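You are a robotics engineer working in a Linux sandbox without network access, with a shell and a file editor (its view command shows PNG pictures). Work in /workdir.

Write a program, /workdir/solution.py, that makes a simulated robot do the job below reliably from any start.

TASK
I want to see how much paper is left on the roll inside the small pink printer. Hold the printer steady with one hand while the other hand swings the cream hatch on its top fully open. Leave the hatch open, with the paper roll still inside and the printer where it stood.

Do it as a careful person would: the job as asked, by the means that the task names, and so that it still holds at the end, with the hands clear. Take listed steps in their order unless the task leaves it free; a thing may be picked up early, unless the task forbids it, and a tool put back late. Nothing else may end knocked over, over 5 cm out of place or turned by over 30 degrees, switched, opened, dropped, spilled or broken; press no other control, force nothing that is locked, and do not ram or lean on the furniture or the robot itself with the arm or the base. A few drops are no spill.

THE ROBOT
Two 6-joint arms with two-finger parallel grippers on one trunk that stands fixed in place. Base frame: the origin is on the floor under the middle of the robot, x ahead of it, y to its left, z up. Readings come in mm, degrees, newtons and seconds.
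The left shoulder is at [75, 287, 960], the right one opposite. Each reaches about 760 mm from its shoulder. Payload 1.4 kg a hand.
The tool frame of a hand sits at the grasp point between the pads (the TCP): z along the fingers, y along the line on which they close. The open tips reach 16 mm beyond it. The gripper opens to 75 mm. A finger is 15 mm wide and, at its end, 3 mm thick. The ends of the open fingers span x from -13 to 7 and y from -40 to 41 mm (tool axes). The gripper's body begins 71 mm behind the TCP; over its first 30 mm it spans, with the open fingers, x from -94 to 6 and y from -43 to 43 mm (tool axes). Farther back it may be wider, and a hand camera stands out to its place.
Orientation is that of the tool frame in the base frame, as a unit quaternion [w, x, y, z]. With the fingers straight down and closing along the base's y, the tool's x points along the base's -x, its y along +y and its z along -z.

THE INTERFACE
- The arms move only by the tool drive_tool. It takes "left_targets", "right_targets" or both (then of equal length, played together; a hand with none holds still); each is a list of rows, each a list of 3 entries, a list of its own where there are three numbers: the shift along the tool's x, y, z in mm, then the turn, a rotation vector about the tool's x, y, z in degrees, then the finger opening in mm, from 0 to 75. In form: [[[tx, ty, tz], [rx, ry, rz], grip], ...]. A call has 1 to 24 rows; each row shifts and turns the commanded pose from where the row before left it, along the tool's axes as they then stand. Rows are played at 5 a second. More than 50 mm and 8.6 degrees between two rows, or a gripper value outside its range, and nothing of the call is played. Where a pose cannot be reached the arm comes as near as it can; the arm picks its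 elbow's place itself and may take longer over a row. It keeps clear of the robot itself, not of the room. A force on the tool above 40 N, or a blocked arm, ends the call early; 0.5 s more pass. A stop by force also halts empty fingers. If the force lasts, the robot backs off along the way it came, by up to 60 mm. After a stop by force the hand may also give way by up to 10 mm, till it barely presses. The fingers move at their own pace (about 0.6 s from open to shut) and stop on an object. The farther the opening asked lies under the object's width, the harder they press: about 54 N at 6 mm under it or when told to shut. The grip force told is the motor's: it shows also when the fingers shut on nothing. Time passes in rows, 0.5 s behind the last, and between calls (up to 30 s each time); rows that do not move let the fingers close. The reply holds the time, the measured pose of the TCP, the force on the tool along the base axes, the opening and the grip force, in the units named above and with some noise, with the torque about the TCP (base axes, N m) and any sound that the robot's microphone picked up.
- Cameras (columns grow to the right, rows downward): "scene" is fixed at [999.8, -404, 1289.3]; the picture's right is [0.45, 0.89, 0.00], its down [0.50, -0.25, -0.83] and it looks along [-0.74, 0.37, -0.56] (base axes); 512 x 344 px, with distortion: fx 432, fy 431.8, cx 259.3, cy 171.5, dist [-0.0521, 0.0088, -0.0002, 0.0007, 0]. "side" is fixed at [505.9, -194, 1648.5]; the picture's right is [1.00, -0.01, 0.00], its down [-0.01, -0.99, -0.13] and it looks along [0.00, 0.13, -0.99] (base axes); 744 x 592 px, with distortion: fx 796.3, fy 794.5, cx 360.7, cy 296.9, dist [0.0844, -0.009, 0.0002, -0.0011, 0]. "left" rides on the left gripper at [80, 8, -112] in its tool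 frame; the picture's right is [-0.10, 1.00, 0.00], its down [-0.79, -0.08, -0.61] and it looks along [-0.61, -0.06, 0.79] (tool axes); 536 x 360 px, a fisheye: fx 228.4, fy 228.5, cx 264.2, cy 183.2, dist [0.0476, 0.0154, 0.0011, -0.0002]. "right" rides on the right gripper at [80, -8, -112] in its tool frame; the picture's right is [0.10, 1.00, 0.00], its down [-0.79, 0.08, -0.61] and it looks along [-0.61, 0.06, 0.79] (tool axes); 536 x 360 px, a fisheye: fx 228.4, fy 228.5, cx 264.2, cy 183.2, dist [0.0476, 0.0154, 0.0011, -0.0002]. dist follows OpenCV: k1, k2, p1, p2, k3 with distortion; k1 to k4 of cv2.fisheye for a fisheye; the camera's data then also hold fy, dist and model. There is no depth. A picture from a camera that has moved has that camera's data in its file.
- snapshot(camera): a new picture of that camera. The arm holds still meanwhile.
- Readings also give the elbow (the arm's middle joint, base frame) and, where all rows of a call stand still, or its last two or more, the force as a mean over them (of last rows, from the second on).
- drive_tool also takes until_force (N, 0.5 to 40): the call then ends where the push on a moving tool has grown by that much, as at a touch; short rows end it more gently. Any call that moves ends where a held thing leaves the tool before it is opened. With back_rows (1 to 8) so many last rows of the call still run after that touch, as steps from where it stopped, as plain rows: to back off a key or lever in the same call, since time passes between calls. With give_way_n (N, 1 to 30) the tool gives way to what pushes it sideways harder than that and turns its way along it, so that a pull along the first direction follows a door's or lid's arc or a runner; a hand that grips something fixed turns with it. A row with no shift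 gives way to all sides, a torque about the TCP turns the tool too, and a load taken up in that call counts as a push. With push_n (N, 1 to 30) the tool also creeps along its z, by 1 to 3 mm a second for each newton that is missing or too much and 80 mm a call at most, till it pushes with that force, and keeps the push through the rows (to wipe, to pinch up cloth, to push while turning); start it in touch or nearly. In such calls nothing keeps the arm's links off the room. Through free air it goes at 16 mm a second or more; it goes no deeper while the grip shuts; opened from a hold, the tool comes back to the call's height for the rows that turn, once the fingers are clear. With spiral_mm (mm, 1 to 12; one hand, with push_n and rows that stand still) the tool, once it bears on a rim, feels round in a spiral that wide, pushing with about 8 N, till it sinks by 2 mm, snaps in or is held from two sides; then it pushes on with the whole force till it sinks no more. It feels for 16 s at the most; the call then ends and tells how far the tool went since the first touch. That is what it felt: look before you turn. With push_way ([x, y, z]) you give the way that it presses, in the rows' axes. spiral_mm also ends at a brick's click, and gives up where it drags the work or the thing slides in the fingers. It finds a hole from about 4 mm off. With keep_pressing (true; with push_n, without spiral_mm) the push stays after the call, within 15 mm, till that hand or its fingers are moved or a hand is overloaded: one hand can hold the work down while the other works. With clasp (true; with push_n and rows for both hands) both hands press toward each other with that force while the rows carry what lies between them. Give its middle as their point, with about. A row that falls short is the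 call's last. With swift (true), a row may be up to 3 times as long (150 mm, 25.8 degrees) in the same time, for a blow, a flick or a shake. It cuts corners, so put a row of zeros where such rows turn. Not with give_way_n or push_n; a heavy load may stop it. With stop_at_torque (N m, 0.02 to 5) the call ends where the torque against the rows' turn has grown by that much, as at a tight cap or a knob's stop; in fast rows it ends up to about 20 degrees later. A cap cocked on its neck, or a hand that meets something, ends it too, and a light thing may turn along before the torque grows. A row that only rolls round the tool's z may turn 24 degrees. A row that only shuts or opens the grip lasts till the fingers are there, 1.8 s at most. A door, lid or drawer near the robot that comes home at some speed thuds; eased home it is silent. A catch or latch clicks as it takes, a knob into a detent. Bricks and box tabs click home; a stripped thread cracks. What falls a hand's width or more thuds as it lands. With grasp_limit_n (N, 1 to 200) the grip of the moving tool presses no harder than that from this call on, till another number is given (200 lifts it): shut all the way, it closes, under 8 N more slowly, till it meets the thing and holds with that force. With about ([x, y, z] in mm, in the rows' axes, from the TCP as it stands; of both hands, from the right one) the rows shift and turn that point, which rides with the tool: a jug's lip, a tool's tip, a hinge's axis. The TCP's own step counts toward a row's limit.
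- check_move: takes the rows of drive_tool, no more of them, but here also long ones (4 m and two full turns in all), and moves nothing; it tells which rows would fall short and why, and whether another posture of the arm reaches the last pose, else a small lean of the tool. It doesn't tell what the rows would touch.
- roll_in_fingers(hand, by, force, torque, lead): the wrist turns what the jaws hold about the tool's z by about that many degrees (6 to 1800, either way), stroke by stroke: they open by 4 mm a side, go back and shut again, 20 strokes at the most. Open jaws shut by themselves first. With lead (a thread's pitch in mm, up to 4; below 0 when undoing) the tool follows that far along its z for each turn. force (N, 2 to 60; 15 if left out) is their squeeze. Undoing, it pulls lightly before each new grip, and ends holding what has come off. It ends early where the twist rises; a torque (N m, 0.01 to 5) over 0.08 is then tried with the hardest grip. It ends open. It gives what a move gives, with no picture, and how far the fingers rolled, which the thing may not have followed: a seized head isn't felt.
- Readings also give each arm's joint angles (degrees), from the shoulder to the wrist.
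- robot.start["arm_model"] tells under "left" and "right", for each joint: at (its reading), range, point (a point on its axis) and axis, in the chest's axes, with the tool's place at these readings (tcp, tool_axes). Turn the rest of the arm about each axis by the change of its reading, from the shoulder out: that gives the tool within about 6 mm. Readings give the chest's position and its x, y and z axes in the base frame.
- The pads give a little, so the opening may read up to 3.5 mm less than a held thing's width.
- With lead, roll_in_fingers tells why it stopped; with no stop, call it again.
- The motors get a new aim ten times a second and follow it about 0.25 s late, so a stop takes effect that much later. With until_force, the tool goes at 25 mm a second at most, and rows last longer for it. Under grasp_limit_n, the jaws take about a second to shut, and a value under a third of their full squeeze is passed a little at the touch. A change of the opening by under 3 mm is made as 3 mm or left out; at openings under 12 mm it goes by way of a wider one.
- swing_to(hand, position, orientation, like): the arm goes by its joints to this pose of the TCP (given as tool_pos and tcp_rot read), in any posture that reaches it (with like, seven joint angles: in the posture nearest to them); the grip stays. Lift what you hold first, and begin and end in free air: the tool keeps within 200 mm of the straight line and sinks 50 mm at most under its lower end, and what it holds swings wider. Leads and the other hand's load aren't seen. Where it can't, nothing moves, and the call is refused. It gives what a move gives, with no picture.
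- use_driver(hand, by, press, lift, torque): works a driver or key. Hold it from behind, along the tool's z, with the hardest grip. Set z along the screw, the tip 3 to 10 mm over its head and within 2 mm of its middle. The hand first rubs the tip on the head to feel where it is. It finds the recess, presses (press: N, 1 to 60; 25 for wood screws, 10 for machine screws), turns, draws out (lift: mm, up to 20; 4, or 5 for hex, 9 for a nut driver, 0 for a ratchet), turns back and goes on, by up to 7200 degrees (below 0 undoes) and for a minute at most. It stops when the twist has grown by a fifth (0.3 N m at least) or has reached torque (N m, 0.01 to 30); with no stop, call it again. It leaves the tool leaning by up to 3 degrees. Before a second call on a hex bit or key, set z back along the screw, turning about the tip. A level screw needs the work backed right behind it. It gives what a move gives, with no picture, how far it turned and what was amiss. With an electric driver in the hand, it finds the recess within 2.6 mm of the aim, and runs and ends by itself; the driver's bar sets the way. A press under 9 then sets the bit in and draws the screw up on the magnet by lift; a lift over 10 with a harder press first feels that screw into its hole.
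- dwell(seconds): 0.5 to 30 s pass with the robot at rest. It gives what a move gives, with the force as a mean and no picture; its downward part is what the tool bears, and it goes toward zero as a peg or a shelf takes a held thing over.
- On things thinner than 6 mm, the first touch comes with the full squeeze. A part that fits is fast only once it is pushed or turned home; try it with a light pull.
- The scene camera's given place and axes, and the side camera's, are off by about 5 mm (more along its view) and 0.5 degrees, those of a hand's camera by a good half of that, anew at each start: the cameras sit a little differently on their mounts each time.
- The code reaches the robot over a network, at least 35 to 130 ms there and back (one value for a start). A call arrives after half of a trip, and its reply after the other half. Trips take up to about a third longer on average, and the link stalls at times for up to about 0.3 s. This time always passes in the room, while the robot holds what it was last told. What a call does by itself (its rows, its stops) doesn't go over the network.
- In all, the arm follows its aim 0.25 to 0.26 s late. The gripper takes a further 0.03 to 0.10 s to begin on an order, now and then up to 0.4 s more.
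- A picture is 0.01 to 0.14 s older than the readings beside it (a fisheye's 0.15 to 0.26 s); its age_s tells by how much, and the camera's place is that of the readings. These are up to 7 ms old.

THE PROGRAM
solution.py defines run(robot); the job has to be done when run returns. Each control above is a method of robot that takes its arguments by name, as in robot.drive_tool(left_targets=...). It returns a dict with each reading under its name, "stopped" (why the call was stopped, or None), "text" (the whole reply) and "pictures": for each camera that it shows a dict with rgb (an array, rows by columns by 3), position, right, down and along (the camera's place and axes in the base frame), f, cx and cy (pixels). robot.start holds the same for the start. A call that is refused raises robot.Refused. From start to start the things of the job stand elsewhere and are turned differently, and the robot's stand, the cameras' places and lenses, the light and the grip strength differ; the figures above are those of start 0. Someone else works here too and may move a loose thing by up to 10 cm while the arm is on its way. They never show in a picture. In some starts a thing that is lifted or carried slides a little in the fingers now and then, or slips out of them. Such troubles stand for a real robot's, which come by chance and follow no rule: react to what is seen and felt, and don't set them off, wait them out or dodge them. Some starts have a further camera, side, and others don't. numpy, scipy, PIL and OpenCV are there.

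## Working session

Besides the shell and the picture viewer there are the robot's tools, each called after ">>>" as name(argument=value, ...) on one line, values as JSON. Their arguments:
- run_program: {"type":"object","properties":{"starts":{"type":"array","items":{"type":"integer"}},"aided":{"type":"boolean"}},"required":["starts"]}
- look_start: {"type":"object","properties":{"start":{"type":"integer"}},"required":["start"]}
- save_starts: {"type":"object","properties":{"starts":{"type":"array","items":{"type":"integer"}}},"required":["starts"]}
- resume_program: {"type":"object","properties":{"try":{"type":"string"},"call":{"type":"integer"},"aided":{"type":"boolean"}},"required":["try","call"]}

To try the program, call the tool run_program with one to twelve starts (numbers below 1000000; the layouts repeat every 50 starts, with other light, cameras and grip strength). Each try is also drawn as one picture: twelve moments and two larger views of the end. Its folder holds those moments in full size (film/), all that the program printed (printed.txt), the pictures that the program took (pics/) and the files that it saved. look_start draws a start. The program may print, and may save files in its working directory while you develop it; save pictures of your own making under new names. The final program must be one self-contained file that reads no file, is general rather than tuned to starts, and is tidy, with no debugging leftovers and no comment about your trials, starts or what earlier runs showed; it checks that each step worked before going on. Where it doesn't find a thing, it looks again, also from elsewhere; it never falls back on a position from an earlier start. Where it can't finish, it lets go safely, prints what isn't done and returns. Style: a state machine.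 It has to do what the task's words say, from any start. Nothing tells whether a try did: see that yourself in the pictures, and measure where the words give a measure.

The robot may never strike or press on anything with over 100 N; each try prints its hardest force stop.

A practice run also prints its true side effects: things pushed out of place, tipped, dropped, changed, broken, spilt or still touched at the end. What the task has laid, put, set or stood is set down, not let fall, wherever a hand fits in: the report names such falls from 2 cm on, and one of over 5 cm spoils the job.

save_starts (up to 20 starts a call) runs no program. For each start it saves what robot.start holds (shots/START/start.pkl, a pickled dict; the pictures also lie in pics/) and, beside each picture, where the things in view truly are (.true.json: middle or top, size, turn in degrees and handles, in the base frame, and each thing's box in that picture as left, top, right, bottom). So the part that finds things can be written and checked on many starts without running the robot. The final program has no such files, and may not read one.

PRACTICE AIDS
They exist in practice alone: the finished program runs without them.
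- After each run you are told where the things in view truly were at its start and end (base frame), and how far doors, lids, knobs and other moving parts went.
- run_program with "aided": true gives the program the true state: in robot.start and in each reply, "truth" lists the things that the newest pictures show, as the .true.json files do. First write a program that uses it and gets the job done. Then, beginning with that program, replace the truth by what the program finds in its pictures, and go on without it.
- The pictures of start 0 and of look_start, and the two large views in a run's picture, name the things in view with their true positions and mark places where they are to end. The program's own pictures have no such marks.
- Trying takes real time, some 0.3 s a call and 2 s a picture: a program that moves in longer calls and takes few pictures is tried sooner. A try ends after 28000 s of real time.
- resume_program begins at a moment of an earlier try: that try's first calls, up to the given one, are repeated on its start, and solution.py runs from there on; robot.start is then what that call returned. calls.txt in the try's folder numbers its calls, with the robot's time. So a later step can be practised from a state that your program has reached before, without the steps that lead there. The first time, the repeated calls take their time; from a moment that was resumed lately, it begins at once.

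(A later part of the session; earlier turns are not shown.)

```bash
cd /workdir; sed -n 1,420p solution.py
```

```text
"""Open the hatch of the small pink printer.

One hand pins the printer to the table with its shut fingertips. The other pinches the hatch's
tab, pulls the catch open and carries the hatch round to its stop. Where the arms cannot do that as
the printer stands, it is turned a little first and turned back at the end.

Units: mm, degrees, newtons.
Printer frame: origin on the table under the printer, y from the paper tray to the hinge, z up.
Hand frame: the tool's axes, with the origin at the very end of the fingers.
"""
from collections import namedtuple
from functools import partial
from itertools import permutations, product

import cv2
import numpy as np
from scipy.spatial.distance import cdist
from scipy.spatial.transform import Rotation

X, Y, Z = np.eye(3)
TABLE_Z = 750.0

# The printer.
DECK_Z = 52.0
TOP_MIDDLE = np.array([0.0, 27.0, DECK_Z])
CORNERS = np.array([[x, y, DECK_Z] for x in (-52, 52) for y in (-32, 86)])
HINGE = np.array([0.0, 86.0, 53.0])
TAB = np.array([0.0, 26.5, 56.0])
TAB_WIDTH = 28.0
INNER_FACE = np.array([0.0, 42.0, 53.7])        # where fingertips push the opened hatch on
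TRAY_RIM = np.array([0.0, -84.8, 5.0])
PIVOT = np.array([0.0, 60.0, 0.0])              # stays in place when the tray is moved sideways
HATCH_STOP = 105.0
ANGLES = np.arange(0.0, 111.0, 2.5)

# The hands and arms.
TIP = np.array([0.0, 0.0, 17.5])                # the fingers' end, from the TCP
TOE = np.array([6.7, 0.0, 0.0])                 # that end's corner on the camera's side
LENS = np.array([80.0, 0.0, -129.5])
STIFFNESS = np.array([80.0, 80.0, 80.0, 10.0, 10.0, 10.0])      # N m per radian
PINCH_OPENING = 40.0
FIRST_LOOK = 45.0                               # how much higher a hand stays till it has seen its goal
RUN_UP = 22.0                                   # degrees before the hatch at which a nudge begins
MOST_LAG = (208.0, 34.5)                        # mm and degrees; a hand farther from its aim counts as blocked
LEAST_BEND = 13.0                               # a straighter elbow moves unsteadily
MOST_FORCE = 30.0

GOOD_FIT = 0.5                                  # share of the printer's edges that a picture must show
FAIR_FIT = 0.35                                 # the same, to confirm a pose that is already known
LEEWAY = 50.0                                   # how far a hand's readings may misplace the printer
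MOST_ROUNDS = 10


# ---------------------------------------------------------------------------- geometry

def unit(v):
    return v / np.maximum(np.linalg.norm(v, axis=-1, keepdims=True), 1e-9)


def dot(a, b):
    return (a * b).sum(-1)


def turn(axis, degrees=1.0):
    """Rotation matrices about an axis; a rotation vector in degrees needs no second argument."""
    return Rotation.from_rotvec(np.multiply.outer(np.radians(degrees), axis)).as_matrix()


def rotvec(R):
    return np.degrees(Rotation.from_matrix(R).as_rotvec())


def aim(heading, tilt, roll=0.0):
    """Hand axes, tilted from straight down toward a heading. At roll 0 the camera is below."""
    return turn(Z, heading) @ turn(Y, 180.0 - tilt) @ turn(Z, roll)


class Frame:
    """A pose, or a stack of poses: axes R and origin p."""

    def __init__(self, R, p):
        self.R, self.p = np.asarray(R, float), np.asarray(p, float)

    @classmethod
    def placing(cls, R, own, at):
        """The pose with axes R whose own point lies at the given place."""
        return cls(R, at - dot(R, np.asarray(own)[..., None, :]))

    def __matmul__(self, other):
        return Frame(self.R @ other.R, self.p + dot(self.R, other.p[..., None, :]))

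    def __getitem__(self, index):
        return Frame(self.R[index], self.p[index])

    def inverse(self):
        return Frame(self.R.T, -self.p @ self.R)

    def shifted(self, by):
        return Frame(self.R, self.p + by)

    def out(self, points):
        """Own points in the outer frame."""
        origin = self.p[..., None, :] if np.ndim(points) > 1 else self.p
        return points @ np.swapaxes(self.R, -1, -2) + origin

    def into(self, points):
        return (points - self.p) @ self.R


def hatch_at(angle):
    """Carries points of the shut hatch to where they are at this opening angle."""
    return Frame.placing(turn(-X, angle), HINGE, HINGE)


def shift_between(printer, other):
    """How far two poses of the printer lie apart, at the corner where they differ most."""
    return np.linalg.norm(printer.out(CORNERS) - other.out(CORNERS), axis=1).max()


def hinge_angle(points):
    """How far round the hinge points of the printer frame lie."""
    return np.degrees(np.arctan2(points[..., 2] - HINGE[2], HINGE[1] - points[..., 1]))


# ---------------------------------------------------------------------------- the printer's looks

PINK, CREAM, BLACK, WOOD = range(4)
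COLOURS = np.array([[220, 175, 165], [225, 218, 210], [15, 15, 20], [140, 108, 50]], np.float32)


class Block:
    """A convex prism with edges rounded by a radius."""

    def __init__(self, outline, bottom, top, colour, radius=0.0, place=Frame(np.eye(3), np.zeros(3))):
        count = len(outline)
        index = np.arange(count)
        after = np.roll(index, -1)
        low, high = (place.out(np.c_[outline, np.full(count, z)]) for z in (bottom, top))
        up = place.R[:, 2]
        self.colour, self.radius, self.centre = colour, radius, (low + high).mean(0) / 2
        self.normals = np.vstack([unit(np.cross(low[after] - low, up)), up, -up])
        self.levels = dot(self.normals, np.vstack([low, high[0], low[0]])) + radius
        self.starts = np.vstack([high, low, low[after]])
        self.ends = np.vstack([high[after], low[after], high[after]])
        self.faces = np.c_[np.tile(index, 3), np.r_[[count] * count, [count + 1] * count, after]]

    def hit(self, eye, rays):
        """Where along each ray it enters the block; infinite where it misses."""
        slope = rays @ self.normals.T
        t = (self.levels - self.normals @ eye) / np.where(abs(slope) < 1e-9, 1e-9, slope)
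        enter, leave = np.where(slope < 0, t, -np.inf).max(1), np.where(slope >= 0, t, np.inf).min(1)
        return np.where((enter < leave) & (enter > 0), enter, np.inf)

    def silhouette(self, eye):
        """Points on the block's outline as seen from the eye, and the outward direction at each."""
        facing = (self.normals @ eye > self.levels)[self.faces]
        edges = self.ends - self.starts
        counts = np.round(np.linalg.norm(edges, axis=1) / 3).astype(int) * (facing[:, 0] != facing[:, 1])
        edge = np.repeat(np.arange(len(edges)), counts)
        along = np.concatenate([(np.arange(n) + 0.5) / max(n, 1) for n in counts])
        points = self.starts[edge] + along[:, None] * edges[edge]
        outward = unit(np.cross(edges[edge], points - eye))
        outward *= np.sign(dot(points - self.centre, outward))[:, None]
        return points + self.radius * outward, outward


def box(x0, x1, y0, y1, z0, z1, colour, r=0.0, *place):
    corners = [[x0 + r, y0 + r], [x1 - r, y0 + r], [x1 - r, y1 - r], [x0 + r, y1 - r]]
    return Block(corners, z0 + r, z1 - r, colour, r, *place)


def knob(x, y, radius, z0, z1, colour):
    a = np.arange(16) * np.pi / 8
    return Block([x, y] + 1.02 * radius * np.c_[np.cos(a), np.sin(a)], z0, z1, colour)


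CASE = [box(-52, 52, -32, 86.2, 1.6, 52.2, PINK, 3.1),          # body
        box(47, 52, 29.5, 86.2, 40, 57.2, PINK, 1),             # rails beside the hatch
        box(-52, -47, 29.5, 86.2, 40, 57.2, PINK, 1),
        box(-36.4, 36.4, -85.8, -29, 2, 11.7, CREAM, 0.5),      # tray
        box(-30.8, 14.8, 7.9, 20.4, 52.6, 52.7, BLACK),         # display
        knob(0, -15, 6.7, 52.2, 54.1, BLACK),                   # key
        knob(-28, -13, 9.3, 53.2, 62.9, CREAM),                 # dial
        box(15, 23, -20.5, -13.5, 52.2, 58, CREAM, 0.5)]        # switch


def hatch_blocks(angle):
    return [box(-45.5, 45.5, 30.4, 85.1, 53.7, 57, CREAM, 0.8, hatch_at(angle)),
            box(-14.1, 14.1, 24.2, 32.4, 55.6, 57, CREAM, 0.4, hatch_at(angle))]


def cast(blocks, eye, rays):
    """The colour that each ray meets first, and where along the ray."""
    t = np.array([block.hit(eye, rays) for block in blocks])
    colours = np.array([block.colour for block in blocks])
    return np.where(np.isfinite(t.min(0)), colours[t.argmin(0)], WOOD), t.min(0)


def unhidden(points, eye, balls):
    """Which points the eye sees past the balls that stand for the hands."""
    centres, rays = balls[:, :3] - eye, points - eye
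    along = unit(rays) @ centres.T
    between = (along > balls[:, 3] + 25) & (along < np.linalg.norm(rays, axis=1)[:, None] + 5)
    return ~(between & (dot(centres, centres) - along ** 2 < balls[:, 3] ** 2)).any(1)


def colour_edges(blocks, eye):
    """Visible points where two colours meet: point, outward direction, inner and outer colour."""
    found = []
    for block in blocks:
        points, outward = block.silhouette(eye)
        rays, others = points - eye, [b for b in blocks if b is not block]
        millimetre = 1 / np.linalg.norm(rays, axis=1)
        inner, t = cast(others, eye, rays - 0.8 * outward)
        own = block.hit(eye, rays - 0.8 * outward)
        keep = (t > 1 - 3 * millimetre) & ((t > own - 0.3 * millimetre) | (inner == block.colour))
        outer, t = cast(others, eye, rays + 0.6 * outward)
        keep &= (t > 1 - 3 * millimetre) & (outer != block.colour)
        keep &= outer == cast(others, eye, rays + 2.5 * outward)[0]
        keep &= (outer != WOOD) | (points[:, 2] + 350 * unit(rays)[:, 2] < 0)
        found.append((points[keep], outward[keep], np.full(keep.sum(), block.colour), outer[keep]))
    return [np.concatenate(column) for column in zip(*found)]


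# ---------------------------------------------------------------------------- seeing

class View:
    """A picture with its lens and the camera's pose."""

    def __init__(self, picture):
        axes = np.column_stack([picture["right"], picture["down"], picture["along"]])
        self.pose = Frame(Rotation.from_matrix(axes).as_matrix(), picture["position"])
        self.image = cv2.GaussianBlur(np.asarray(picture["rgb"], np.float32), (0, 0), 0.7)
        self.size = np.array(self.image.shape[1::-1])
        self.focal = np.array([picture["f"], picture.get("fy", picture["f"])])
        self.centre = np.array([picture["cx"], picture["cy"]])
        self.fisheye = picture.get("model") == "fisheye"
        self.dist = np.zeros(5) if picture.get("dist") is None else np.array(picture["dist"], float)

    def pixels(self, points):
        """Pixels of points in the camera's frame."""
        (x, y, z), d = np.moveaxis(points, -1, 0), self.dist
        if self.fisheye:
            r = np.maximum(np.hypot(x, y), 1e-9)
            angle = np.arctan2(r, z)
            k = angle * np.polyval([*d[3::-1], 1], angle ** 2) / r
            u, v = k * x, k * y
        else:
            x, y = (np.clip(c / np.maximum(z, 1e-3), -2, 2) for c in (x, y))
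            rr = x * x + y * y
            k = np.polyval([d[4], d[1], d[0], 1], rr)
            u = k * x + 2 * d[2] * x * y + d[3] * (rr + 2 * x * x)
            v = k * y + 2 * d[3] * x * y + d[2] * (rr + 2 * y * y)
        return np.stack([u, v], -1) * self.focal + self.centre

    def shows(self, pixels):
        inside = ((pixels > 3) & (pixels < self.size - 4)).all(-1)
        if self.fisheye:
            inside &= np.linalg.norm(pixels - self.centre, axis=-1) < 0.48 * self.size[0]
        return inside

    def sample(self, pixels):
        return cv2.remap(self.image, pixels.astype(np.float32), None, cv2.INTER_LINEAR,
                         borderMode=cv2.BORDER_REPLICATE)

    def across(self, points, outward, steps):
        """For outline points in the camera's frame: pixels, outward normals, colours along those."""
        pixels = self.pixels(points)
        along = unit(self.pixels(points + 0.1 * unit(np.cross(outward, points))) - pixels)
        normals = along[:, ::-1] * [-1, 1]
        line = pixels[:, None] + steps[:, None] * normals[:, None]
        return pixels, normals, sum(self.sample(line + k * along[:, None]) for k in (-1, 0, 1)) / 3


def search_steps(reach):
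    return np.arange(-reach - 2, reach + 2.1, 0.5)


def steepest_rise(profiles, reach):
    """Where each profile rises most: offset in pixels, size of the rise, index of its foot."""
    rise, offsets = profiles[:, 4:] - profiles[:, :-4], search_steps(reach)[2:-2]
    best = (rise * (1 - 0.3 * (offsets / (reach + 1)) ** 2))[:, 1:-1].argmax(1) + 1
    a, b, c = (rise[np.arange(len(best)), best + k] for k in (-1, 0, 1))
    return offsets[best] + 0.5 * np.clip(0.5 * (a - c) / np.minimum(a - 2 * b + c, -1e-6), -1, 1), b, best


def adjust(view, pose, guess, pivot, doubt, points, targets, normals, weights, reach):
    """Moves a thing's pose in the camera's frame so that its outline points fall on the edges found.

    doubt: by how many degrees and millimetres about the pivot the guess may be off.
    """
    prior = np.diag(np.repeat(doubt, 3) ** -2.0)
    for i in range(6):
        seen, middle = pose.out(points), pose.out(pivot)
        pixels = view.pixels(seen)
        miss = dot(targets - pixels, normals)
        slope = np.stack([dot(view.pixels(seen + 0.05 * e) - pixels, normals) / 0.05 for e in (X, Y, Z)], 1)
        J = np.c_[np.radians(np.cross(seen - middle, slope)), slope]
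        scale = max(0.5, 0.4 * reach * 0.75 ** i)
        w = weights / (scale + miss ** 2 / scale) ** 2
        back = np.r_[rotvec(guess.R @ pose.R.T), guess.out(pivot) - middle]
        step = np.linalg.solve(J.T @ (J * w[:, None]) + prior, J.T @ (w * miss) + prior @ back)
        pose = Frame.placing(turn(step[:3]) @ pose.R, pivot, middle + step[3:])
    return pose, dot(targets - view.pixels(pose.out(points)), normals)


def find_edges(view, pose, blocks, balls, reach):
    """Seeks the colour edges of blocks, posed in the camera's frame, within so many pixels.

    Gives for each edge point in clear sight: the point, its pixel and normal, how far along that
    the edge was found, and a weight, which is zero where none was.
    """
    eye = pose.inverse().p
    points, outward, inner, outer = colour_edges(blocks, eye)
    pixels, normals, colour = view.across(pose.out(points), outward @ pose.R.T, search_steps(reach))
    red, green, blue = np.moveaxis(colour, -1, 0) / (np.percentile(colour.mean(2), 80, axis=1)[:, None] + 10)
    light, dark = (red + green + blue) / 3, (inner == BLACK) | (outer == BLACK)
    profiles = np.select([c[:, None] for c in (inner == BLACK, outer == BLACK, outer == WOOD, inner == CREAM)],
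                         [light / 2, -light / 2, 0.55 * green - blue, red - 1.3 * green], 1.3 * green - red)
    offset, rise, foot = steepest_rise(profiles, reach)
    each = np.arange(len(foot))
    lit = dark | (np.minimum(light[each, foot], light[each, foot + 4]) > 0.3)
    seen = lit & unhidden(points, eye, balls) & view.shows(pixels)
    weights = (rise > 0.05) * np.where(inner == BLACK, 1.0, 0.5)
    return [column[seen] for column in (points, pixels, normals, offset, weights)]


def fit_printer(view, printer, blocks, balls, reaches=(8, 6, 4, 3, 2)):
    """Refines the printer's pose on its colour edges. Also gives the share of edges that match."""
    pose = guess = view.pose.inverse() @ printer
    for reach in reaches:
        points, pixels, normals, offset, weights = find_edges(view, pose, blocks, balls, reach)
        if len(points) < 35:
            return printer, 0.0
        pose, miss = adjust(view, pose, guess, TOP_MIDDLE, (1.9, 10.0) if view.fisheye else (1.0, 5.0), points,
                            pixels + offset[:, None] * normals, normals, weights, reach)
    return view.pose @ pose, ((weights > 0) & (abs(miss) < 1)).sum() / max(len(points), 70)


def hatch_votes(view, printer, balls):
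    """How well the picture fits each of the hatch's angles: edges that are there less those missing."""
    pose, votes = view.pose.inverse() @ fit_printer(view, printer, CASE, balls, (3, 2))[0], []
    for angle in ANGLES:
        *_, offset, weights = find_edges(view, pose, CASE + hatch_blocks(angle), balls, 3)
        votes.append(np.sum((weights > 0) * np.exp(-0.5 * offset ** 2) - 0.6))
    return np.array(votes)


def tints(colours):
    """Brightness, blueness and redness, in a form that light and colour cast merely shift."""
    red, green, blue = np.moveaxis(np.log(colours + 12), -1, 0)
    return np.stack([0.12 * (red + green + blue), blue - green, 1.5 * (red - green)], -1).astype(np.float32)


def match(image, pattern, mask):
    """The best normalised correlation of a masked pattern with an image of tints, and its place."""
    mask = mask.astype(np.float32)
    pattern = tints(cv2.GaussianBlur(pattern, (0, 0), 0.6))
    pattern = (pattern - pattern[mask > 0].mean(0)) * mask[..., None]
    sums = [cv2.matchTemplate(plane, mask, cv2.TM_CCORR) for plane in (dot(image, image), *cv2.split(image))]
    spread = np.maximum(sums[0] - sum(s * s for s in sums[1:]) / mask.sum(), 0) + 0.003 * mask.sum()
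    scores = cv2.matchTemplate(image, pattern / (np.linalg.norm(pattern) + 1e-6), cv2.TM_CCORR) / np.sqrt(spread)
    _, score, _, place = cv2.minMaxLoc(scores)
    return score, np.array(place)


def search_table(view, blocks):
    """Looks for the printer's top all over the table. Gives its pose and how well it matches."""
    cell, corner = 2.5, np.array([250.0, -500.0])
    x, y = np.meshgrid(np.arange(0, 640, cell), np.arange(0, 1000, cell))
    pixels = view.pixels(view.pose.into(np.dstack([x, y, 0 * x]) + [*corner, TABLE_Z + DECK_Z]))
    plan_view = tints(np.where(view.shows(pixels)[..., None], view.sample(pixels), COLOURS[WOOD]))
    x, y = np.meshgrid(*[np.arange(-30, 31) * cell] * 2)
    candidates = []
    for yaw in range(0, 360, 6):
        top = np.dstack([x, y, 0 * x]) @ turn(Z, yaw)
        colours = cast(blocks, TOP_MIDDLE + 1e5 * Z, top.reshape(-1, 3) - 1e5 * Z)[0].reshape(x.shape)
        score, place = match(plan_view, COLOURS[colours], (abs(top[..., :2]) < [51, 58]).all(-1))
        middle = np.append(corner + (place + 30) * cell, TABLE_Z + DECK_Z)
        candidates.append((score, Frame.placing(turn(Z, yaw), TOP_MIDDLE, middle)))
    candidates.sort(key=lambda c: -c[0])
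    return max((fit_printer(view, guess, blocks, np.zeros((0, 4)), (5, 4, 3, 2)) for _, guess in candidates[:3]),
               key=lambda fit: fit[1])


def search_nearby(view, printer, angle, balls):
    """Roughly finds the printer in a hand's picture, given that the hand may point some degrees off."""
    eye = printer.into(view.pose.p)
    ahead = unit(TOP_MIDDLE - 10 * Z - eye)
    right = unit(np.cross(ahead, printer.R.T @ view.pose.R[:, 1]))
    sight = np.column_stack([right, np.cross(ahead, right), ahead])
    cell, half, spare = 0.012, 55, 26
    x, y = np.meshgrid(*[np.arange(-half - spare, half + spare + 1) * cell] * 2)
    inner, candidates = (slice(spare, -spare),) * 2, []
    rays = np.dstack([x, y, 1 + 0 * x])
    model_rays = (rays[inner] @ sight.T).reshape(-1, 3)
    colours, depth = cast(CASE + hatch_blocks(angle), eye, model_rays)
    points = eye + model_rays * np.minimum(depth, 1e3)[:, None]
    shaded = (angle > 0) & (abs(points[:, 0]) < 47) & (points[:, 1:] > [30, 51]).all(1)      # open hatch and well
    mask = ((colours != WOOD) & ~shaded & unhidden(points, eye, balls)).reshape(x[inner].shape)
    if mask.sum() < 100:
        return printer
    for roll in (-5, 0, 5):
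        axes = printer.R @ sight @ turn(Z, roll)
        pixels = view.pixels(rays @ axes.T @ view.pose.R)
        image = np.where(view.shows(pixels)[..., None], view.sample(pixels), 0.8 * COLOURS[PINK])
        score, place = match(tints(image), COLOURS[colours.reshape(mask.shape)], mask)
        shift = np.degrees((place - spare) * cell)
        R = axes @ turn(np.array([-shift[1], shift[0], 0])) @ sight.T
        candidates.append((score, Frame.placing(R, eye, view.pose.p)))
    return max(candidates, key=lambda c: c[0])[1]


def refit(view, printer, angle, balls, wide=False):
    """The printer's pose in a picture that shows it near the given one, and how well it matches."""
    models = [CASE + hatch_blocks(angle), CASE] if angle > 0 else [CASE + hatch_blocks(0)]
    fits = [fit_printer(view, printer, blocks, balls) for blocks in models]
    shifts = np.vstack([0 * Z, 20 * view.pose.R.T[1:], -20 * view.pose.R.T[1:]])
    for shift in shifts if wide else shifts[:1]:
        if view.fisheye and max(quality for _, quality in fits) < 0.7:
```

```bash
cd /workdir; sed -n 420,900p solution.py
```

```text
        if view.fisheye and max(quality for _, quality in fits) < 0.7:
            guess = search_nearby(view, printer.shifted(shift), angle, balls)
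            fits += [fit_printer(view, guess, blocks, balls, (12, 10, 8, 6, 4, 3, 2)) for blocks in models]
    return max(fits, key=lambda fit: fit[1])


def find_printer(view, last, angle, balls, everywhere):
    """Seeks the printer where it last was and then, if asked, everywhere; the hatch may have moved."""
    searches = [lambda a: refit(view, last, a, balls)] if last else []
    if everywhere:
        searches.append(lambda a: search_table(view, CASE + hatch_blocks(a)))
    for search, trial in product(searches, dict.fromkeys([angle, 0, 45, 70, HATCH_STOP])):
        printer, quality = search(trial)
        if quality > GOOD_FIT:
            return printer
    return None


def standing(printer, eye):
    """A pose set upright, and moved along the line of sight till it stands on the table."""
    sight, yaw = printer.out(TOP_MIDDLE) - eye, np.degrees(np.arctan2(printer.R[1, 0], printer.R[0, 0]))
    return Frame.placing(turn(Z, yaw), TOP_MIDDLE, eye + sight * (TABLE_Z + DECK_Z - eye[2]) / sight[2])


def shows_roll(view, printer, angle, balls):
    """Whether the picture shows something in the open well that is whiter than the pink around it."""
    roll, eye = np.linspace([-20, 54, 40], [20, 54, 40], 9), printer.into(view.pose.p)
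    rim = np.array([[x, y, DECK_Z] for x in (-42, 42) for y in range(0, 80, 10)])
    mouth = roll + (eye - roll) * 14 / (eye[2] - 40)
    redness = []
    for points in (roll[(abs(mouth[:, :2] - [0, 56]) < [43, 23]).all(1)], rim):
        pixels = view.pixels(view.pose.into(printer.out(points)))
        seen = view.shows(pixels) & unhidden(points, eye, balls) & (cast(hatch_blocks(angle), eye, points - eye)[1] > 1)
        if seen.sum() < 3:
            return False
        redness.append(tints(view.sample(pixels[None, seen]))[..., 2])
    return np.median(redness[0]) < np.percentile(redness[1], 75) - 0.07


def camera_mount(view, hand, opening):
    """The camera's true pose in the hand frame, from the outline of the open fingers."""
    backs = [(6, 3.4, -3), (6, 4.2, -7.5), (6, 5.9, -17.5), (6, 7.7, -27.5), (6, 10.1, -33.5),
             (6, 16.0, -47.5), (6, 21.8, -61.5)]
    faces = [(4, 0.2, -1.5), (0, 0.1, -1.5), (-5, 0.2, -1.8), (-10, 0.5, -5.5), (-20, 0.8, -15.5),
             (-35, 2.1, -30.5), (-50, 3.4, -45.5)]
    ends = [(6, 1.2, -0.8), (6, 1.6, -0.8)]
    outline = [np.array([a + u * (b - a) + opening / 2 * Y, b - a, out]) * [1, side, 1]
               for side in (-1, 1) for line, out in ((backs, Y), (faces, -Y), (ends, Z))
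               for a, b in zip(np.array(line), np.array(line[1:])) for u in (1 / 6, 1 / 2, 5 / 6)]
    points, along, away = np.moveaxis(outline, 1, 0)
    pose = guess = view.pose.inverse() @ hand
    eye = pose.inverse().p
    outward = unit(np.cross(along, points - eye))
    outward *= np.sign(dot(outward, away))[:, None]
    for reach in (12, 8, 5, 3, 2, 2):
        pixels, normals, colour = view.across(pose.out(points), outward @ pose.R.T, search_steps(reach))
        light = np.sqrt(colour[..., :2].mean(2))
        offset, rise, _ = steepest_rise(6 * np.log(light + 1) if reach > 3 else light, reach)
        pose, miss = adjust(view, pose, guess, eye, (0.3, 2.5), points, pixels + offset[:, None] * normals,
                            normals, rise > 0.5, reach)
    return (pose if np.mean((rise > 0.5) & (abs(miss) < 1)) > 0.4 else guess).inverse()


# ---------------------------------------------------------------------------- arms

def finger_points(opening):
    """Points on the skin of both fingers, in the hand frame."""
    return np.array([[x, side * (opening / 2 + 2.6 + 0.3 * max(0, back - 3)), -back]
                     for back in (0, 5, 11, 18, 26, 36, 48, 62)
                     for x in np.linspace(TOE[0], -6 - back, 3 + back // 8)
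                     for side in (-1, 1)])


def hand_balls(opening):
    """Balls (x, y, z, radius) that cover a hand and its camera, in the hand frame."""
    finger = [(0, 6, 6), (-1, 16, 7), (-12, 16, 7), (-2, 30, 9), (-15, 30, 9), (-27, 30, 9),
              (-4, 46, 11), (-22, 46, 11), (-41, 46, 11), (-7, 65, 15), (-32, 65, 15), (-58, 65, 15)]
    balls = [[x, side * (opening / 2 + max(1, 0.2 * back - 2)), -back, radius]
             for x, back, radius in finger for side in (-1, 1)]
    balls += [[x, y, -90, 20] for x in (-10, -44, -78) for y in (-30, 0, 30)]
    balls += [[-44, 0, z, 34] for z in (-118, -143, -168, -193)]
    balls += [[x, 0, -132, radius] for x, radius in ((0, 14), (25, 14), (50, 14), (80, 24))]
    return np.array(balls, float)


def gap(balls, others):
    """The least distance between a set of balls (or each of a stack of sets) and other balls."""
    flat, others = balls.reshape(-1, 4), others.reshape(-1, 4)
    nearest = np.concatenate([(cdist(part[:, :3], others[:, :3]) - others[:, 3]).min(1)
                              for part in np.array_split(flat, len(flat) // 4000 + 1)])
    return (nearest - flat[:, 3]).reshape(balls.shape[:-1]).min(-1)


class Arm:
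    """Closed-form kinematics. Joints q: base, shoulder, elbow, wrist pitch, wrist yaw, roll."""

    def __init__(self, start, side):
        model, moving = start["arm_model"][side], [0, 1, 3, 4, 5, 6]
        chest = Frame(np.transpose(start["chest axes"]), start["chest position"])
        points = chest.out(np.array(model["point"])[moving])
        axes = np.array(model["axis"])[moving] @ chest.R.T
        hand = chest @ Frame(np.transpose(model["tool_axes"]), model["tcp"]) @ Frame(np.eye(3), TIP)
        wrist = points[5] + axes[5] * dot(points[4] - points[5], axes[5])
        self.side, self.base = side, np.append(points[0, :2], points[1, 2])
        self.wrist = hand.into(wrist)
        self.links = np.linalg.norm(np.diff([self.base, *points[1:4], wrist], axis=0), axis=1)
        self.middle = np.zeros(6)
        q = self.joints(hand)
        sense = np.sign(dot(self.skeleton(q)[2], axes))
        ranges = np.array(model["range"])[moving]
        self.middle = q + sense * (ranges.mean(1) - np.array(model["at"])[moving])
        self.travel = np.ptp(ranges, axis=1) / 2
        self.reserve = 0.0                      # reach that plans leave unused; grows where it falls short

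    def joints(self, hand):
        """Joint angles for hand poses; the elbow comes out straight where they are too far."""
        offset, upper, lower, last = self.links
        wrist, fingers = hand.out(self.wrist), hand.R[..., 2]
        ahead = unit((wrist - self.base) * [1, 1, 0])
        across = np.cross(Z, ahead)
        link = unit(fingers - across * dot(fingers, across)[..., None])
        pivot = np.cross(link, across)
        span = wrist - last * link - self.base - offset * ahead
        length = np.clip(np.linalg.norm(span, axis=-1), 30, upper + lower - 1e-6)
        shoulder = np.arctan2(dot(span, ahead), span[..., 2]) - np.arccos(
            (upper ** 2 + length ** 2 - lower ** 2) / (2 * upper * length))
        elbow = np.arccos((length ** 2 - upper ** 2 - lower ** 2) / (2 * upper * lower))
        q = np.stack([np.arctan2(ahead[..., 1], ahead[..., 0]), shoulder, elbow,
                      np.arctan2(dot(link, ahead), link[..., 2]) - shoulder - elbow,
                      np.arctan2(dot(fingers, across), dot(fingers, link)),
                      np.arctan2(-dot(pivot, hand.R[..., 1]), dot(pivot, hand.R[..., 0]))], -1)
        return self.middle + (np.degrees(q) - self.middle + 180) % 360 - 180

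    def skeleton(self, q):
        """The hand's pose, and a point on each joint's axis, and those axes."""
        a = np.radians(np.moveaxis(q, -1, 0))[..., None]
        ahead = np.cos(a[0]) * X + np.sin(a[0]) * Y
        across = np.cross(Z, ahead)
        points = [self.base + 0 * ahead, self.base + self.links[0] * ahead]
        for length, pitch in zip(self.links[1:], np.cumsum(a[1:4], axis=0)):
            link = np.sin(pitch) * ahead + np.cos(pitch) * Z
            points.append(points[-1] + length * link)
        pivot = np.cross(link, across)
        z = np.cos(a[4]) * link + np.sin(a[4]) * across
        x = np.cos(a[5]) * pivot + np.sin(a[5]) * np.cross(z, pivot)
        hand = Frame.placing(np.stack([x, np.cross(z, x), z], -1), self.wrist, points[-1])
        return (hand, np.stack(points + points[-1:], -2),
                np.stack([Z + 0 * ahead, across, across, across, pivot, z], -2))

    def hand(self, q):
        return self.skeleton(q)[0]

    def levers(self, q):
        """Joint torques (N m) per newton at the fingertips, for each base axis."""
        hand, points, axes = self.skeleton(q)
        return np.cross(axes, hand.p[..., None, :] - points) / 1000

    def give(self, q, force):
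        """How far beyond q the soft joints must be told to go to exert a force."""
        return np.degrees(self.levers(q) @ force / STIFFNESS)

    def strength(self, q, way=Z):
        """The largest force that the arm is asked for in this posture."""
        give = self.give(q, way)[..., None]
        shift = np.linalg.norm((1000 * np.radians(give) * self.levers(q)).sum(-2), axis=-1)
        twist = np.linalg.norm((give * self.skeleton(q)[2]).sum(-2), axis=-1)
        return np.minimum(np.minimum(MOST_LAG[0] / shift, MOST_LAG[1] / twist), MOST_FORCE)

    def margin(self, q):
        """Degrees left to the nearest joint limit, or to a straight elbow."""
        return np.minimum((self.travel - abs(q - self.middle)).min(-1), q[..., 2] - LEAST_BEND)

    def within_limits(self, q):
        """The nearest posture that the joints allow, with the arm still pointing the same way."""
        q = q + max(LEAST_BEND - q[2], 0) * np.array([0, -0.5, 1, -0.5, 0, 0])
        return np.clip(q, self.middle - self.travel + 1, self.middle + self.travel - 1)

    def toward(self, hand):
        return self.within_limits(self.joints(hand))

    def raised(self, q, height):
        return self.toward(self.hand(q).shifted(height * Z))

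    def slack(self, q):
        """How many millimetres farther the arm could stretch."""
        return self.links[1:3].sum() * (1 - np.cos(np.radians(q[..., 2]) / 2))

    def slack_merit(self, q):
        """What that spare reach is worth to a plan, given that the readings are off."""
        return np.interp(self.slack(q) - self.reserve, [-60, 6, 22, 35, 65], [-50, 0, 14, 18, 22])

    def balls(self, q, opening):
        """Balls that cover the hand and the forearm, in the base frame."""
        hand, points, axes = self.skeleton(q)
        elbow, bend, wrist = (points[..., i, :] for i in (2, 3, 4))
        across, pivot = axes[..., 1, :], axes[..., 4, :]
        arm = [wrist + 40 * pivot, wrist + 70 * pivot, (wrist + bend) / 2 + 15 * pivot,
               bend + 15 * across, bend - 15 * across, *np.linspace(bend, elbow, 6)[1:]]
        own = hand_balls(opening)
        centres = np.concatenate([hand.out(own[:, :3]), np.stack(arm, -2)], -2)
        radii = np.r_[own[:, 3], 36, 38, 40, [42] * 7]
        return np.concatenate([centres, radii[:, None] + 0 * centres[..., :1]], -1)


# ---------------------------------------------------------------------------- planning

# A way to move the hatch: pose(angle) is the hand's pose, swept are the balls that it passes through.
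Way = namedtuple("Way", "name pinched start pose end score swept")
Plan = namedtuple("Plan", "opener holder way hold score")
Grip = namedtuple("Grip", "hand pose target score")

BODY = [(-52, 52, -32, 86, 0, 52), (-52, 52, 29, 86, 0, 57), (-36, 36, -86, -32, 0, 12)]
CONTROLS = [(-37, -19, -18, -8, 52, 63), (-33, -23, -22, -4, 52, 63),       # dial
            (-7, 7, -22, -8, 52, 55), (14, 34, -21, -12, 52, 58)]           # key, switch
DISPLAY = (-31, 15, 8, 20, 52, 53)
HATCH = [(-46, 46, 30, 86, 53.7, 57), (-14, 14, 24, 30, 55, 57)]
PADDING = np.array([1, 1, 1, 1.2])
STRENGTH_MERIT = ([14, 26, 30], [0, 24, 25])


def distance_to(boxes, points):
    boxes = np.reshape(boxes, (-1, 3, 2))
    beyond = abs(points[..., None, :] - boxes.mean(2)) - np.ptp(boxes, axis=2) / 2
    return np.linalg.norm(np.maximum(beyond, 0), axis=-1).min(-1)


def distance_to_sweep(points):
    """Distance of points from the room that the hatch and its tab swing through."""
    local = points - HINGE
    radius, aside = np.hypot(local[..., 1], local[..., 2]), abs(local[..., 0])
    return np.minimum(*(np.hypot(np.maximum(radius - r, 0), np.maximum(aside - half, 0))
                        for r, half in ((56, 46), (62, 14))))


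def room_around(printer, balls, angle=0.0):
    """Clearance of everything behind the fingers from the printer and from things on the table."""
    bulky = balls[..., balls.reshape(-1, *balls.shape[-2:])[0, :, 3] > 12, :]
    centres = printer.into(bulky[..., :3])
    distance = np.minimum(distance_to(BODY + CONTROLS, centres), centres[..., 2] - 15)
    if angle > 0:
        distance = np.minimum(distance, distance_to(HATCH, hatch_at(angle).into(centres)))
    return (distance - bulky[..., 3]).min(-1)


def shortfall(*pairs):
    """By how much values lie under their least allowed values, in sum."""
    return sum(np.maximum(least - value, 0) for value, least in pairs)


def optimise(rate, low, high):
    """Climbs from the best of many random numbers; rate gives their merit and their shortfall.

    Returns the best numbers and their score, which is minus infinity where they still fall short.
    """
    def score(values):
        merit, short = rate(values.reshape(-1, len(low)))
        return (merit - 10 * short).reshape(values.shape[:-1])

    random, span = np.random.default_rng(0), np.subtract(high, low)
    values = random.uniform(low, high, (1500, len(low)))
    best = values[np.argsort(-score(values))[:26]]
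    for spread in 0.12 * 0.88 ** np.arange(24):
        values = np.clip([best, *random.normal(best, spread * span, (7, *best.shape))], low, high)
        scores = score(values)
        kept = np.argsort(-scores.max(0))[:-1]
        best = values[scores.argmax(0)[kept], kept]
    return best[0], (scores.max() if rate(best[:1])[1][0] < 3 else -np.inf)


def hover(hand, share=1.0):
    """The pose from which a hand looks at its goal and comes down on it, or a share of the way there."""
    up = np.clip(DECK_Z + 55 - hand.p[..., 2:], 20, 55)
    return hand.shifted(share * (up * Z - (80 - up) * hand.R[..., 2]))


def sight_margin(hand):
    """By how many degrees the middle of the printer's top lies inside the picture of a hand's camera."""
    x, y, z = np.moveaxis(dot(np.swapaxes(hand.R, -1, -2), (TOP_MIDDLE - hand.out(LENS))[..., None, :]), -1, 0)
    return np.minimum(44 - abs(np.degrees(np.arctan2(x, z)) + 38), 55 - abs(np.degrees(np.arctan2(y, np.hypot(x, z)))))


def arrival(arm, above, opening):
    """Balls around an arm as it arrives for its first look, not yet knowing how far off it is."""
    return arm.balls(arm.raised(above, FIRST_LOOK)[None], opening) + [0, 0, 0, 15]


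def touching(R, normal, point):
    """The shut fingertips, with axes R, standing on a point of a surface."""
    ends = finger_points(0)[:6]
    weights = np.exp(-2 * (normal @ R) @ ends.T)
    return Frame.placing(R, weights @ ends / weights.sum(-1, keepdims=True), point)


def pinch_pose(heading, tilts, angle):
    """The opening hand with the tab between its toes, in the printer frame, at a hatch angle."""
    ramp = tilts[0] if heading > 0 else 90 - tilts[0]
    toe = [0, 28.6 - 3.9 / np.tan(np.radians(ramp)), DECK_Z]
    shut = Frame.placing(aim(heading, tilts[0]), TOE, toe)
    R = aim(heading, np.interp(angle, [0, HATCH_STOP], tilts))
    return Frame.placing(R, shut.into(TAB), hatch_at(angle).out(TAB))


def pull_way(hand):
    """The direction in which a hand pulls the catch open: up, and a little toward its wrist."""
    return Z - 0.25 * np.sign(hand.R[1, 2]) * Y


def pinches(arm, printer, angle):
    """The ways in which an arm can take the tab and carry it round, the best for each tilt."""
    best, arc = {}, np.linspace(angle, HATCH_STOP, 8)
    for heading, tilt, more in product((90, -90), (15, 22, 29, 36, 43, 50, 56, 62), (-15, 0, 8, 16, 26)):
        if heading > 0 and tilt < 25:
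            continue
        name, pose = (arm.side, heading, tilt), partial(pinch_pose, heading, (tilt, tilt + more))
        q, above = arm.joints(printer @ pose(arc)), arm.joints(printer @ hover(pose(arc)))
        balls, up = arm.balls(q, PINCH_OPENING), printer.R @ pull_way(pose(0))
        strength = arm.strength(q[0], up)
        margins = np.minimum(arm.margin(q), arm.margin(above))
        count = np.cumprod((margins > 3) & (room_around(printer, balls) > 4)).sum()
        pulling = q[0] + np.outer([0.5, 1], arm.give(q[0], strength * (angle == 0) * up))
        if count < 5 or arm.margin(pulling[1]) < 1 or arm.slack(q[0]) < 12 + arm.reserve:
            continue
        score = (arm.slack_merit(q[0]) + 0.2 * min(arm.slack(q[:count]).min(), 22)
                 + 0.6 * min(margins[:count].min(), 12) + np.interp(strength, *STRENGTH_MERIT) - 4 * (count < len(arc))
                 - 0.2 * (HATCH_STOP - arc[count - 1]) - 0.012 * (tilt - (35 if heading > 0 else 28)) ** 2
                 - 0.04 * abs(more) - 2 * shortfall((sight_margin(hover(pose(angle))), 10)))
        swept = np.concatenate([balls[0:count:2], balls[count - 1:count], arrival(arm, above[0], PINCH_OPENING),
                                arm.balls(np.vstack([above[[0, count - 1]], pulling]), PINCH_OPENING)])
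        if name not in best or score > best[name].score:
            best[name] = Way(name, True, pose(angle), pose, arc[count - 1], score, swept)
    return list(best.values())


def nudge_pose(values, angle):
    """The shut fingertips against the inner face of the hatch, from x, heading, tilt and roll."""
    (x, *angles), hatch = values.T, hatch_at(angle)
    return touching(aim(*angles), -hatch.R[:, 2], hatch.out(INNER_FACE) + np.multiply.outer(x, X))


def run_up(pose, angle):
    """Where a nudge begins: short of the hatch, and not under it."""
    start = pose(angle - RUN_UP)
    return start.shifted(-np.maximum(start.p[..., 1:2] + 12 - hatch_at(angle).out(TAB)[1], 0) * Y)


def nudges(arm, printer, angle):
    """The best way, if there is one, for an arm to push on a hatch that already stands well open."""
    def joints(pose):
        start = run_up(pose, angle)
        return np.array([arm.joints(printer @ p) for p in (hover(start), start, pose(angle), pose(HATCH_STOP))])

    def rate(values):
        pose, hatch, skin = partial(nudge_pose, values), hatch_at(angle), finger_points(0)
        q, start = joints(pose), run_up(pose, angle)
        descent = np.linspace(start.out(skin), hover(start, 0.6).out(skin), 5)
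        passing = np.minimum(distance_to(HATCH, hatch.into(descent)).min((0, 2)),
                             distance_to(BODY + CONTROLS, descent[0]).min(1))
        clear = distance_to(HATCH, hatch.into(pose(angle).out(skin[skin[:, 2] < -10]))).min(1)
        room = room_around(printer, arm.balls(q, 0), angle).min(0)
        margin, slack = arm.margin(q).min(0), arm.slack(q).min(0)
        sight = np.minimum(sight_margin(start), sight_margin(hover(start)))
        merit = (arm.slack_merit(q).min(0) + 0.6 * np.minimum(margin, 12) + np.minimum(clear, 6)
                 + np.minimum(passing, 12) + 0.3 * np.minimum(room, 25) - 0.1 * abs(values[:, 0])
                 + 0.04 * np.minimum(start.out(LENS)[:, 2], 180) + 0.5 * np.minimum(sight, 25))
        return merit, shortfall((margin, 4), (slack, 6), (clear, 2), (passing, 9), (room, 8), (sight, 10))

    if angle < 45:
        return []
    values, score = optimise(rate, [-34, -30, 10, -180], [34, 210, 70, 180])
    pose = partial(nudge_pose, values)
    swept = np.concatenate([arm.balls(joints(pose), 0), arrival(arm, joints(pose)[0], 0)])
    way = Way((arm.side, "nudge"), False, run_up(pose, angle), pose, HATCH_STOP, score, swept)
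    return [way] if np.isfinite(score) else []


def hold_pose(values):
    """The shut fingertips standing on the deck, from x, y, heading, tilt and roll."""
    x, y, *angles = values.T
    return touching(aim(*angles), Z, np.stack([x, y, DECK_Z + 0 * x], -1))


def bearable_pull(x, y, press):
    """The pull on the tab at which the printer, pressed down at x, y, tips sideways or forward."""
    return np.minimum(10 + press * (48 - abs(x)) / 62, 2.7 + press * (82 + y) / 108)


def best_hold(arm, printer, angle, swept):
    """Where and how an arm best presses on the bare deck, clear of the other hand's way."""
    def rate(values):
        poses = hold_pose(values)
        q = arm.joints(printer @ poses)
        press, balls, skin = arm.strength(q), arm.balls(q, 0), poses.out(finger_points(0))
        margin = np.min([arm.margin(j) for j in (q, q - press[:, None] * arm.give(q, Z),
                                                 arm.joints(printer @ hover(poses)))], axis=0)
        clear = np.minimum(distance_to(CONTROLS + BODY[1:], skin), distance_to_sweep(skin)).min(1)
        room, slack = room_around(printer, balls, angle), arm.slack(q)
        apart, lens = gap(balls * PADDING, swept * PADDING), poses.out(LENS)[:, 2]
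        merit = (3.5 * np.minimum(bearable_pull(*values.T[:2], press), 20 if angle == 0 else 14)
                 + 2 * np.minimum(clear, 8) + 0.2 * np.minimum(room, 25) + arm.slack_merit(q)
                 + 0.6 * np.minimum(margin, 14) + np.interp(lens, [40, 90, 115], [-15, 0, 2])
                 - 0.08 * (15 - np.clip(apart, 0, 15)) ** 2)
        return merit, shortfall((margin, 4), (slack, 6), (clear, 5), (room, 5), (apart, 1),
                                (distance_to(DISPLAY, skin).min(1), 1))

    toward = -printer.into(arm.base)
    heading = np.degrees(np.arctan2(toward[1], toward[0]))
    values, score = optimise(rate, [-39, -2, heading - 110, 15, -125], [39, 18, heading + 110, 70, 125])
    return hold_pose(values), score


def make_plan(hands, printer, angle, failed=()):
    """Shares out the two roles so that both arms reach and keep clear of each other."""
    plans = []
    for opener, holder in permutations(hands):
        ways = pinches(opener.arm, printer, angle) + nudges(opener.arm, printer, angle)
        ways = [way._replace(score=way.score - 15 * failed.count(way.name)) for way in ways]
        for way in sorted(ways, key=lambda w: -w.score)[:7]:
            hold, score = best_hold(holder.arm, printer, angle, way.swept)
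            if np.isfinite(score):
                wrists = [(printer @ pose).out(h.arm.wrist) for h, pose in ((opener, way.start), (holder, hold))]
                crossed = max(dot(wrists[0] - wrists[1], unit(holder.arm.base - opener.arm.base)), 0)
                plans.append(Plan(opener, holder, way, hold, score + way.score - 0.12 * crossed))
    return max(plans, key=lambda plan: plan.score, default=None)


def tray_grip(hands, printer, target):
    """The best grip, if there is one, by which to lead the paper tray to where it is in a target pose."""
    grips = []
    for hand, heading, tilt in product(hands, (0, 180), (15, 22, 29, 36)):
        pose = Frame.placing(aim(heading, tilt), TOE, TRAY_RIM)
        q = np.array([hand.arm.joints(a @ b) for a, b in product((printer, target), (pose, hover(pose)))])
        margin = min(hand.arm.margin(q).min(), 12)
        if margin > 4:
            grips.append(Grip(hand, pose, target, hand.arm.slack_merit(q).min() + 0.6 * margin - 0.3 * tilt))
    return max(grips, key=lambda grip: grip.score, default=None)


def helpful_turn(hands, printer, home, angle):
    """The grip, if there is one, for the small turn of the printer that suits the arms best."""
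    grips = []
    for degrees in (-25, -15, 15, 25):
        target = home @ Frame.placing(turn(Z, degrees), PIVOT, PIVOT)
        grip = shift_between(printer, target) > 10 and tray_grip(hands, printer, target)
        plan = grip and make_plan(hands, target, angle)
        if plan:
            grips.append(grip._replace(score=grip.score + plan.score - 0.6 * abs(degrees)))
    return max(grips, key=lambda grip: grip.score, default=None)


# ---------------------------------------------------------------------------- moving

class Trouble(Exception):
    """A step did not work."""


class Rig:
    """The robot with its newest readings and its two hands."""

    def __init__(self, robot):
        self.robot, self.reading = robot, robot.start
        self.hands = {side: Hand(self, side) for side in ("left", "right")}
        self.fixed_cameras = [name for name in robot.start["pictures"] if name not in self.hands]

    def play(self, hand, control, arguments):
        """Calls a control that moves a hand. A call that ends early leaves both aiming at where they stand."""
        before = {other: other.q for other in self.hands.values()}
        try:
            self.reading = control(**arguments)
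        except self.robot.Refused as refusal:
            raise Trouble(f"a move was refused: {refusal}") from refusal
        reason = self.reading["stopped"] or next((key for key in self.reading if "out of reach" in key), None)
        if reason:
            if hand.anchor is None:
                before[hand] = hand.q
            for other in self.hands.values() if self.reading["stopped"] else [hand]:
                other.command, other.anchor, other.aim_known = before[other], None, False
            raise Trouble(f"a move of the {hand.side} arm ended early: {reason}")

    def view(self, camera):
        view = View(self.robot.snapshot(camera=camera)["pictures"][camera])
        if camera in self.hands:
```

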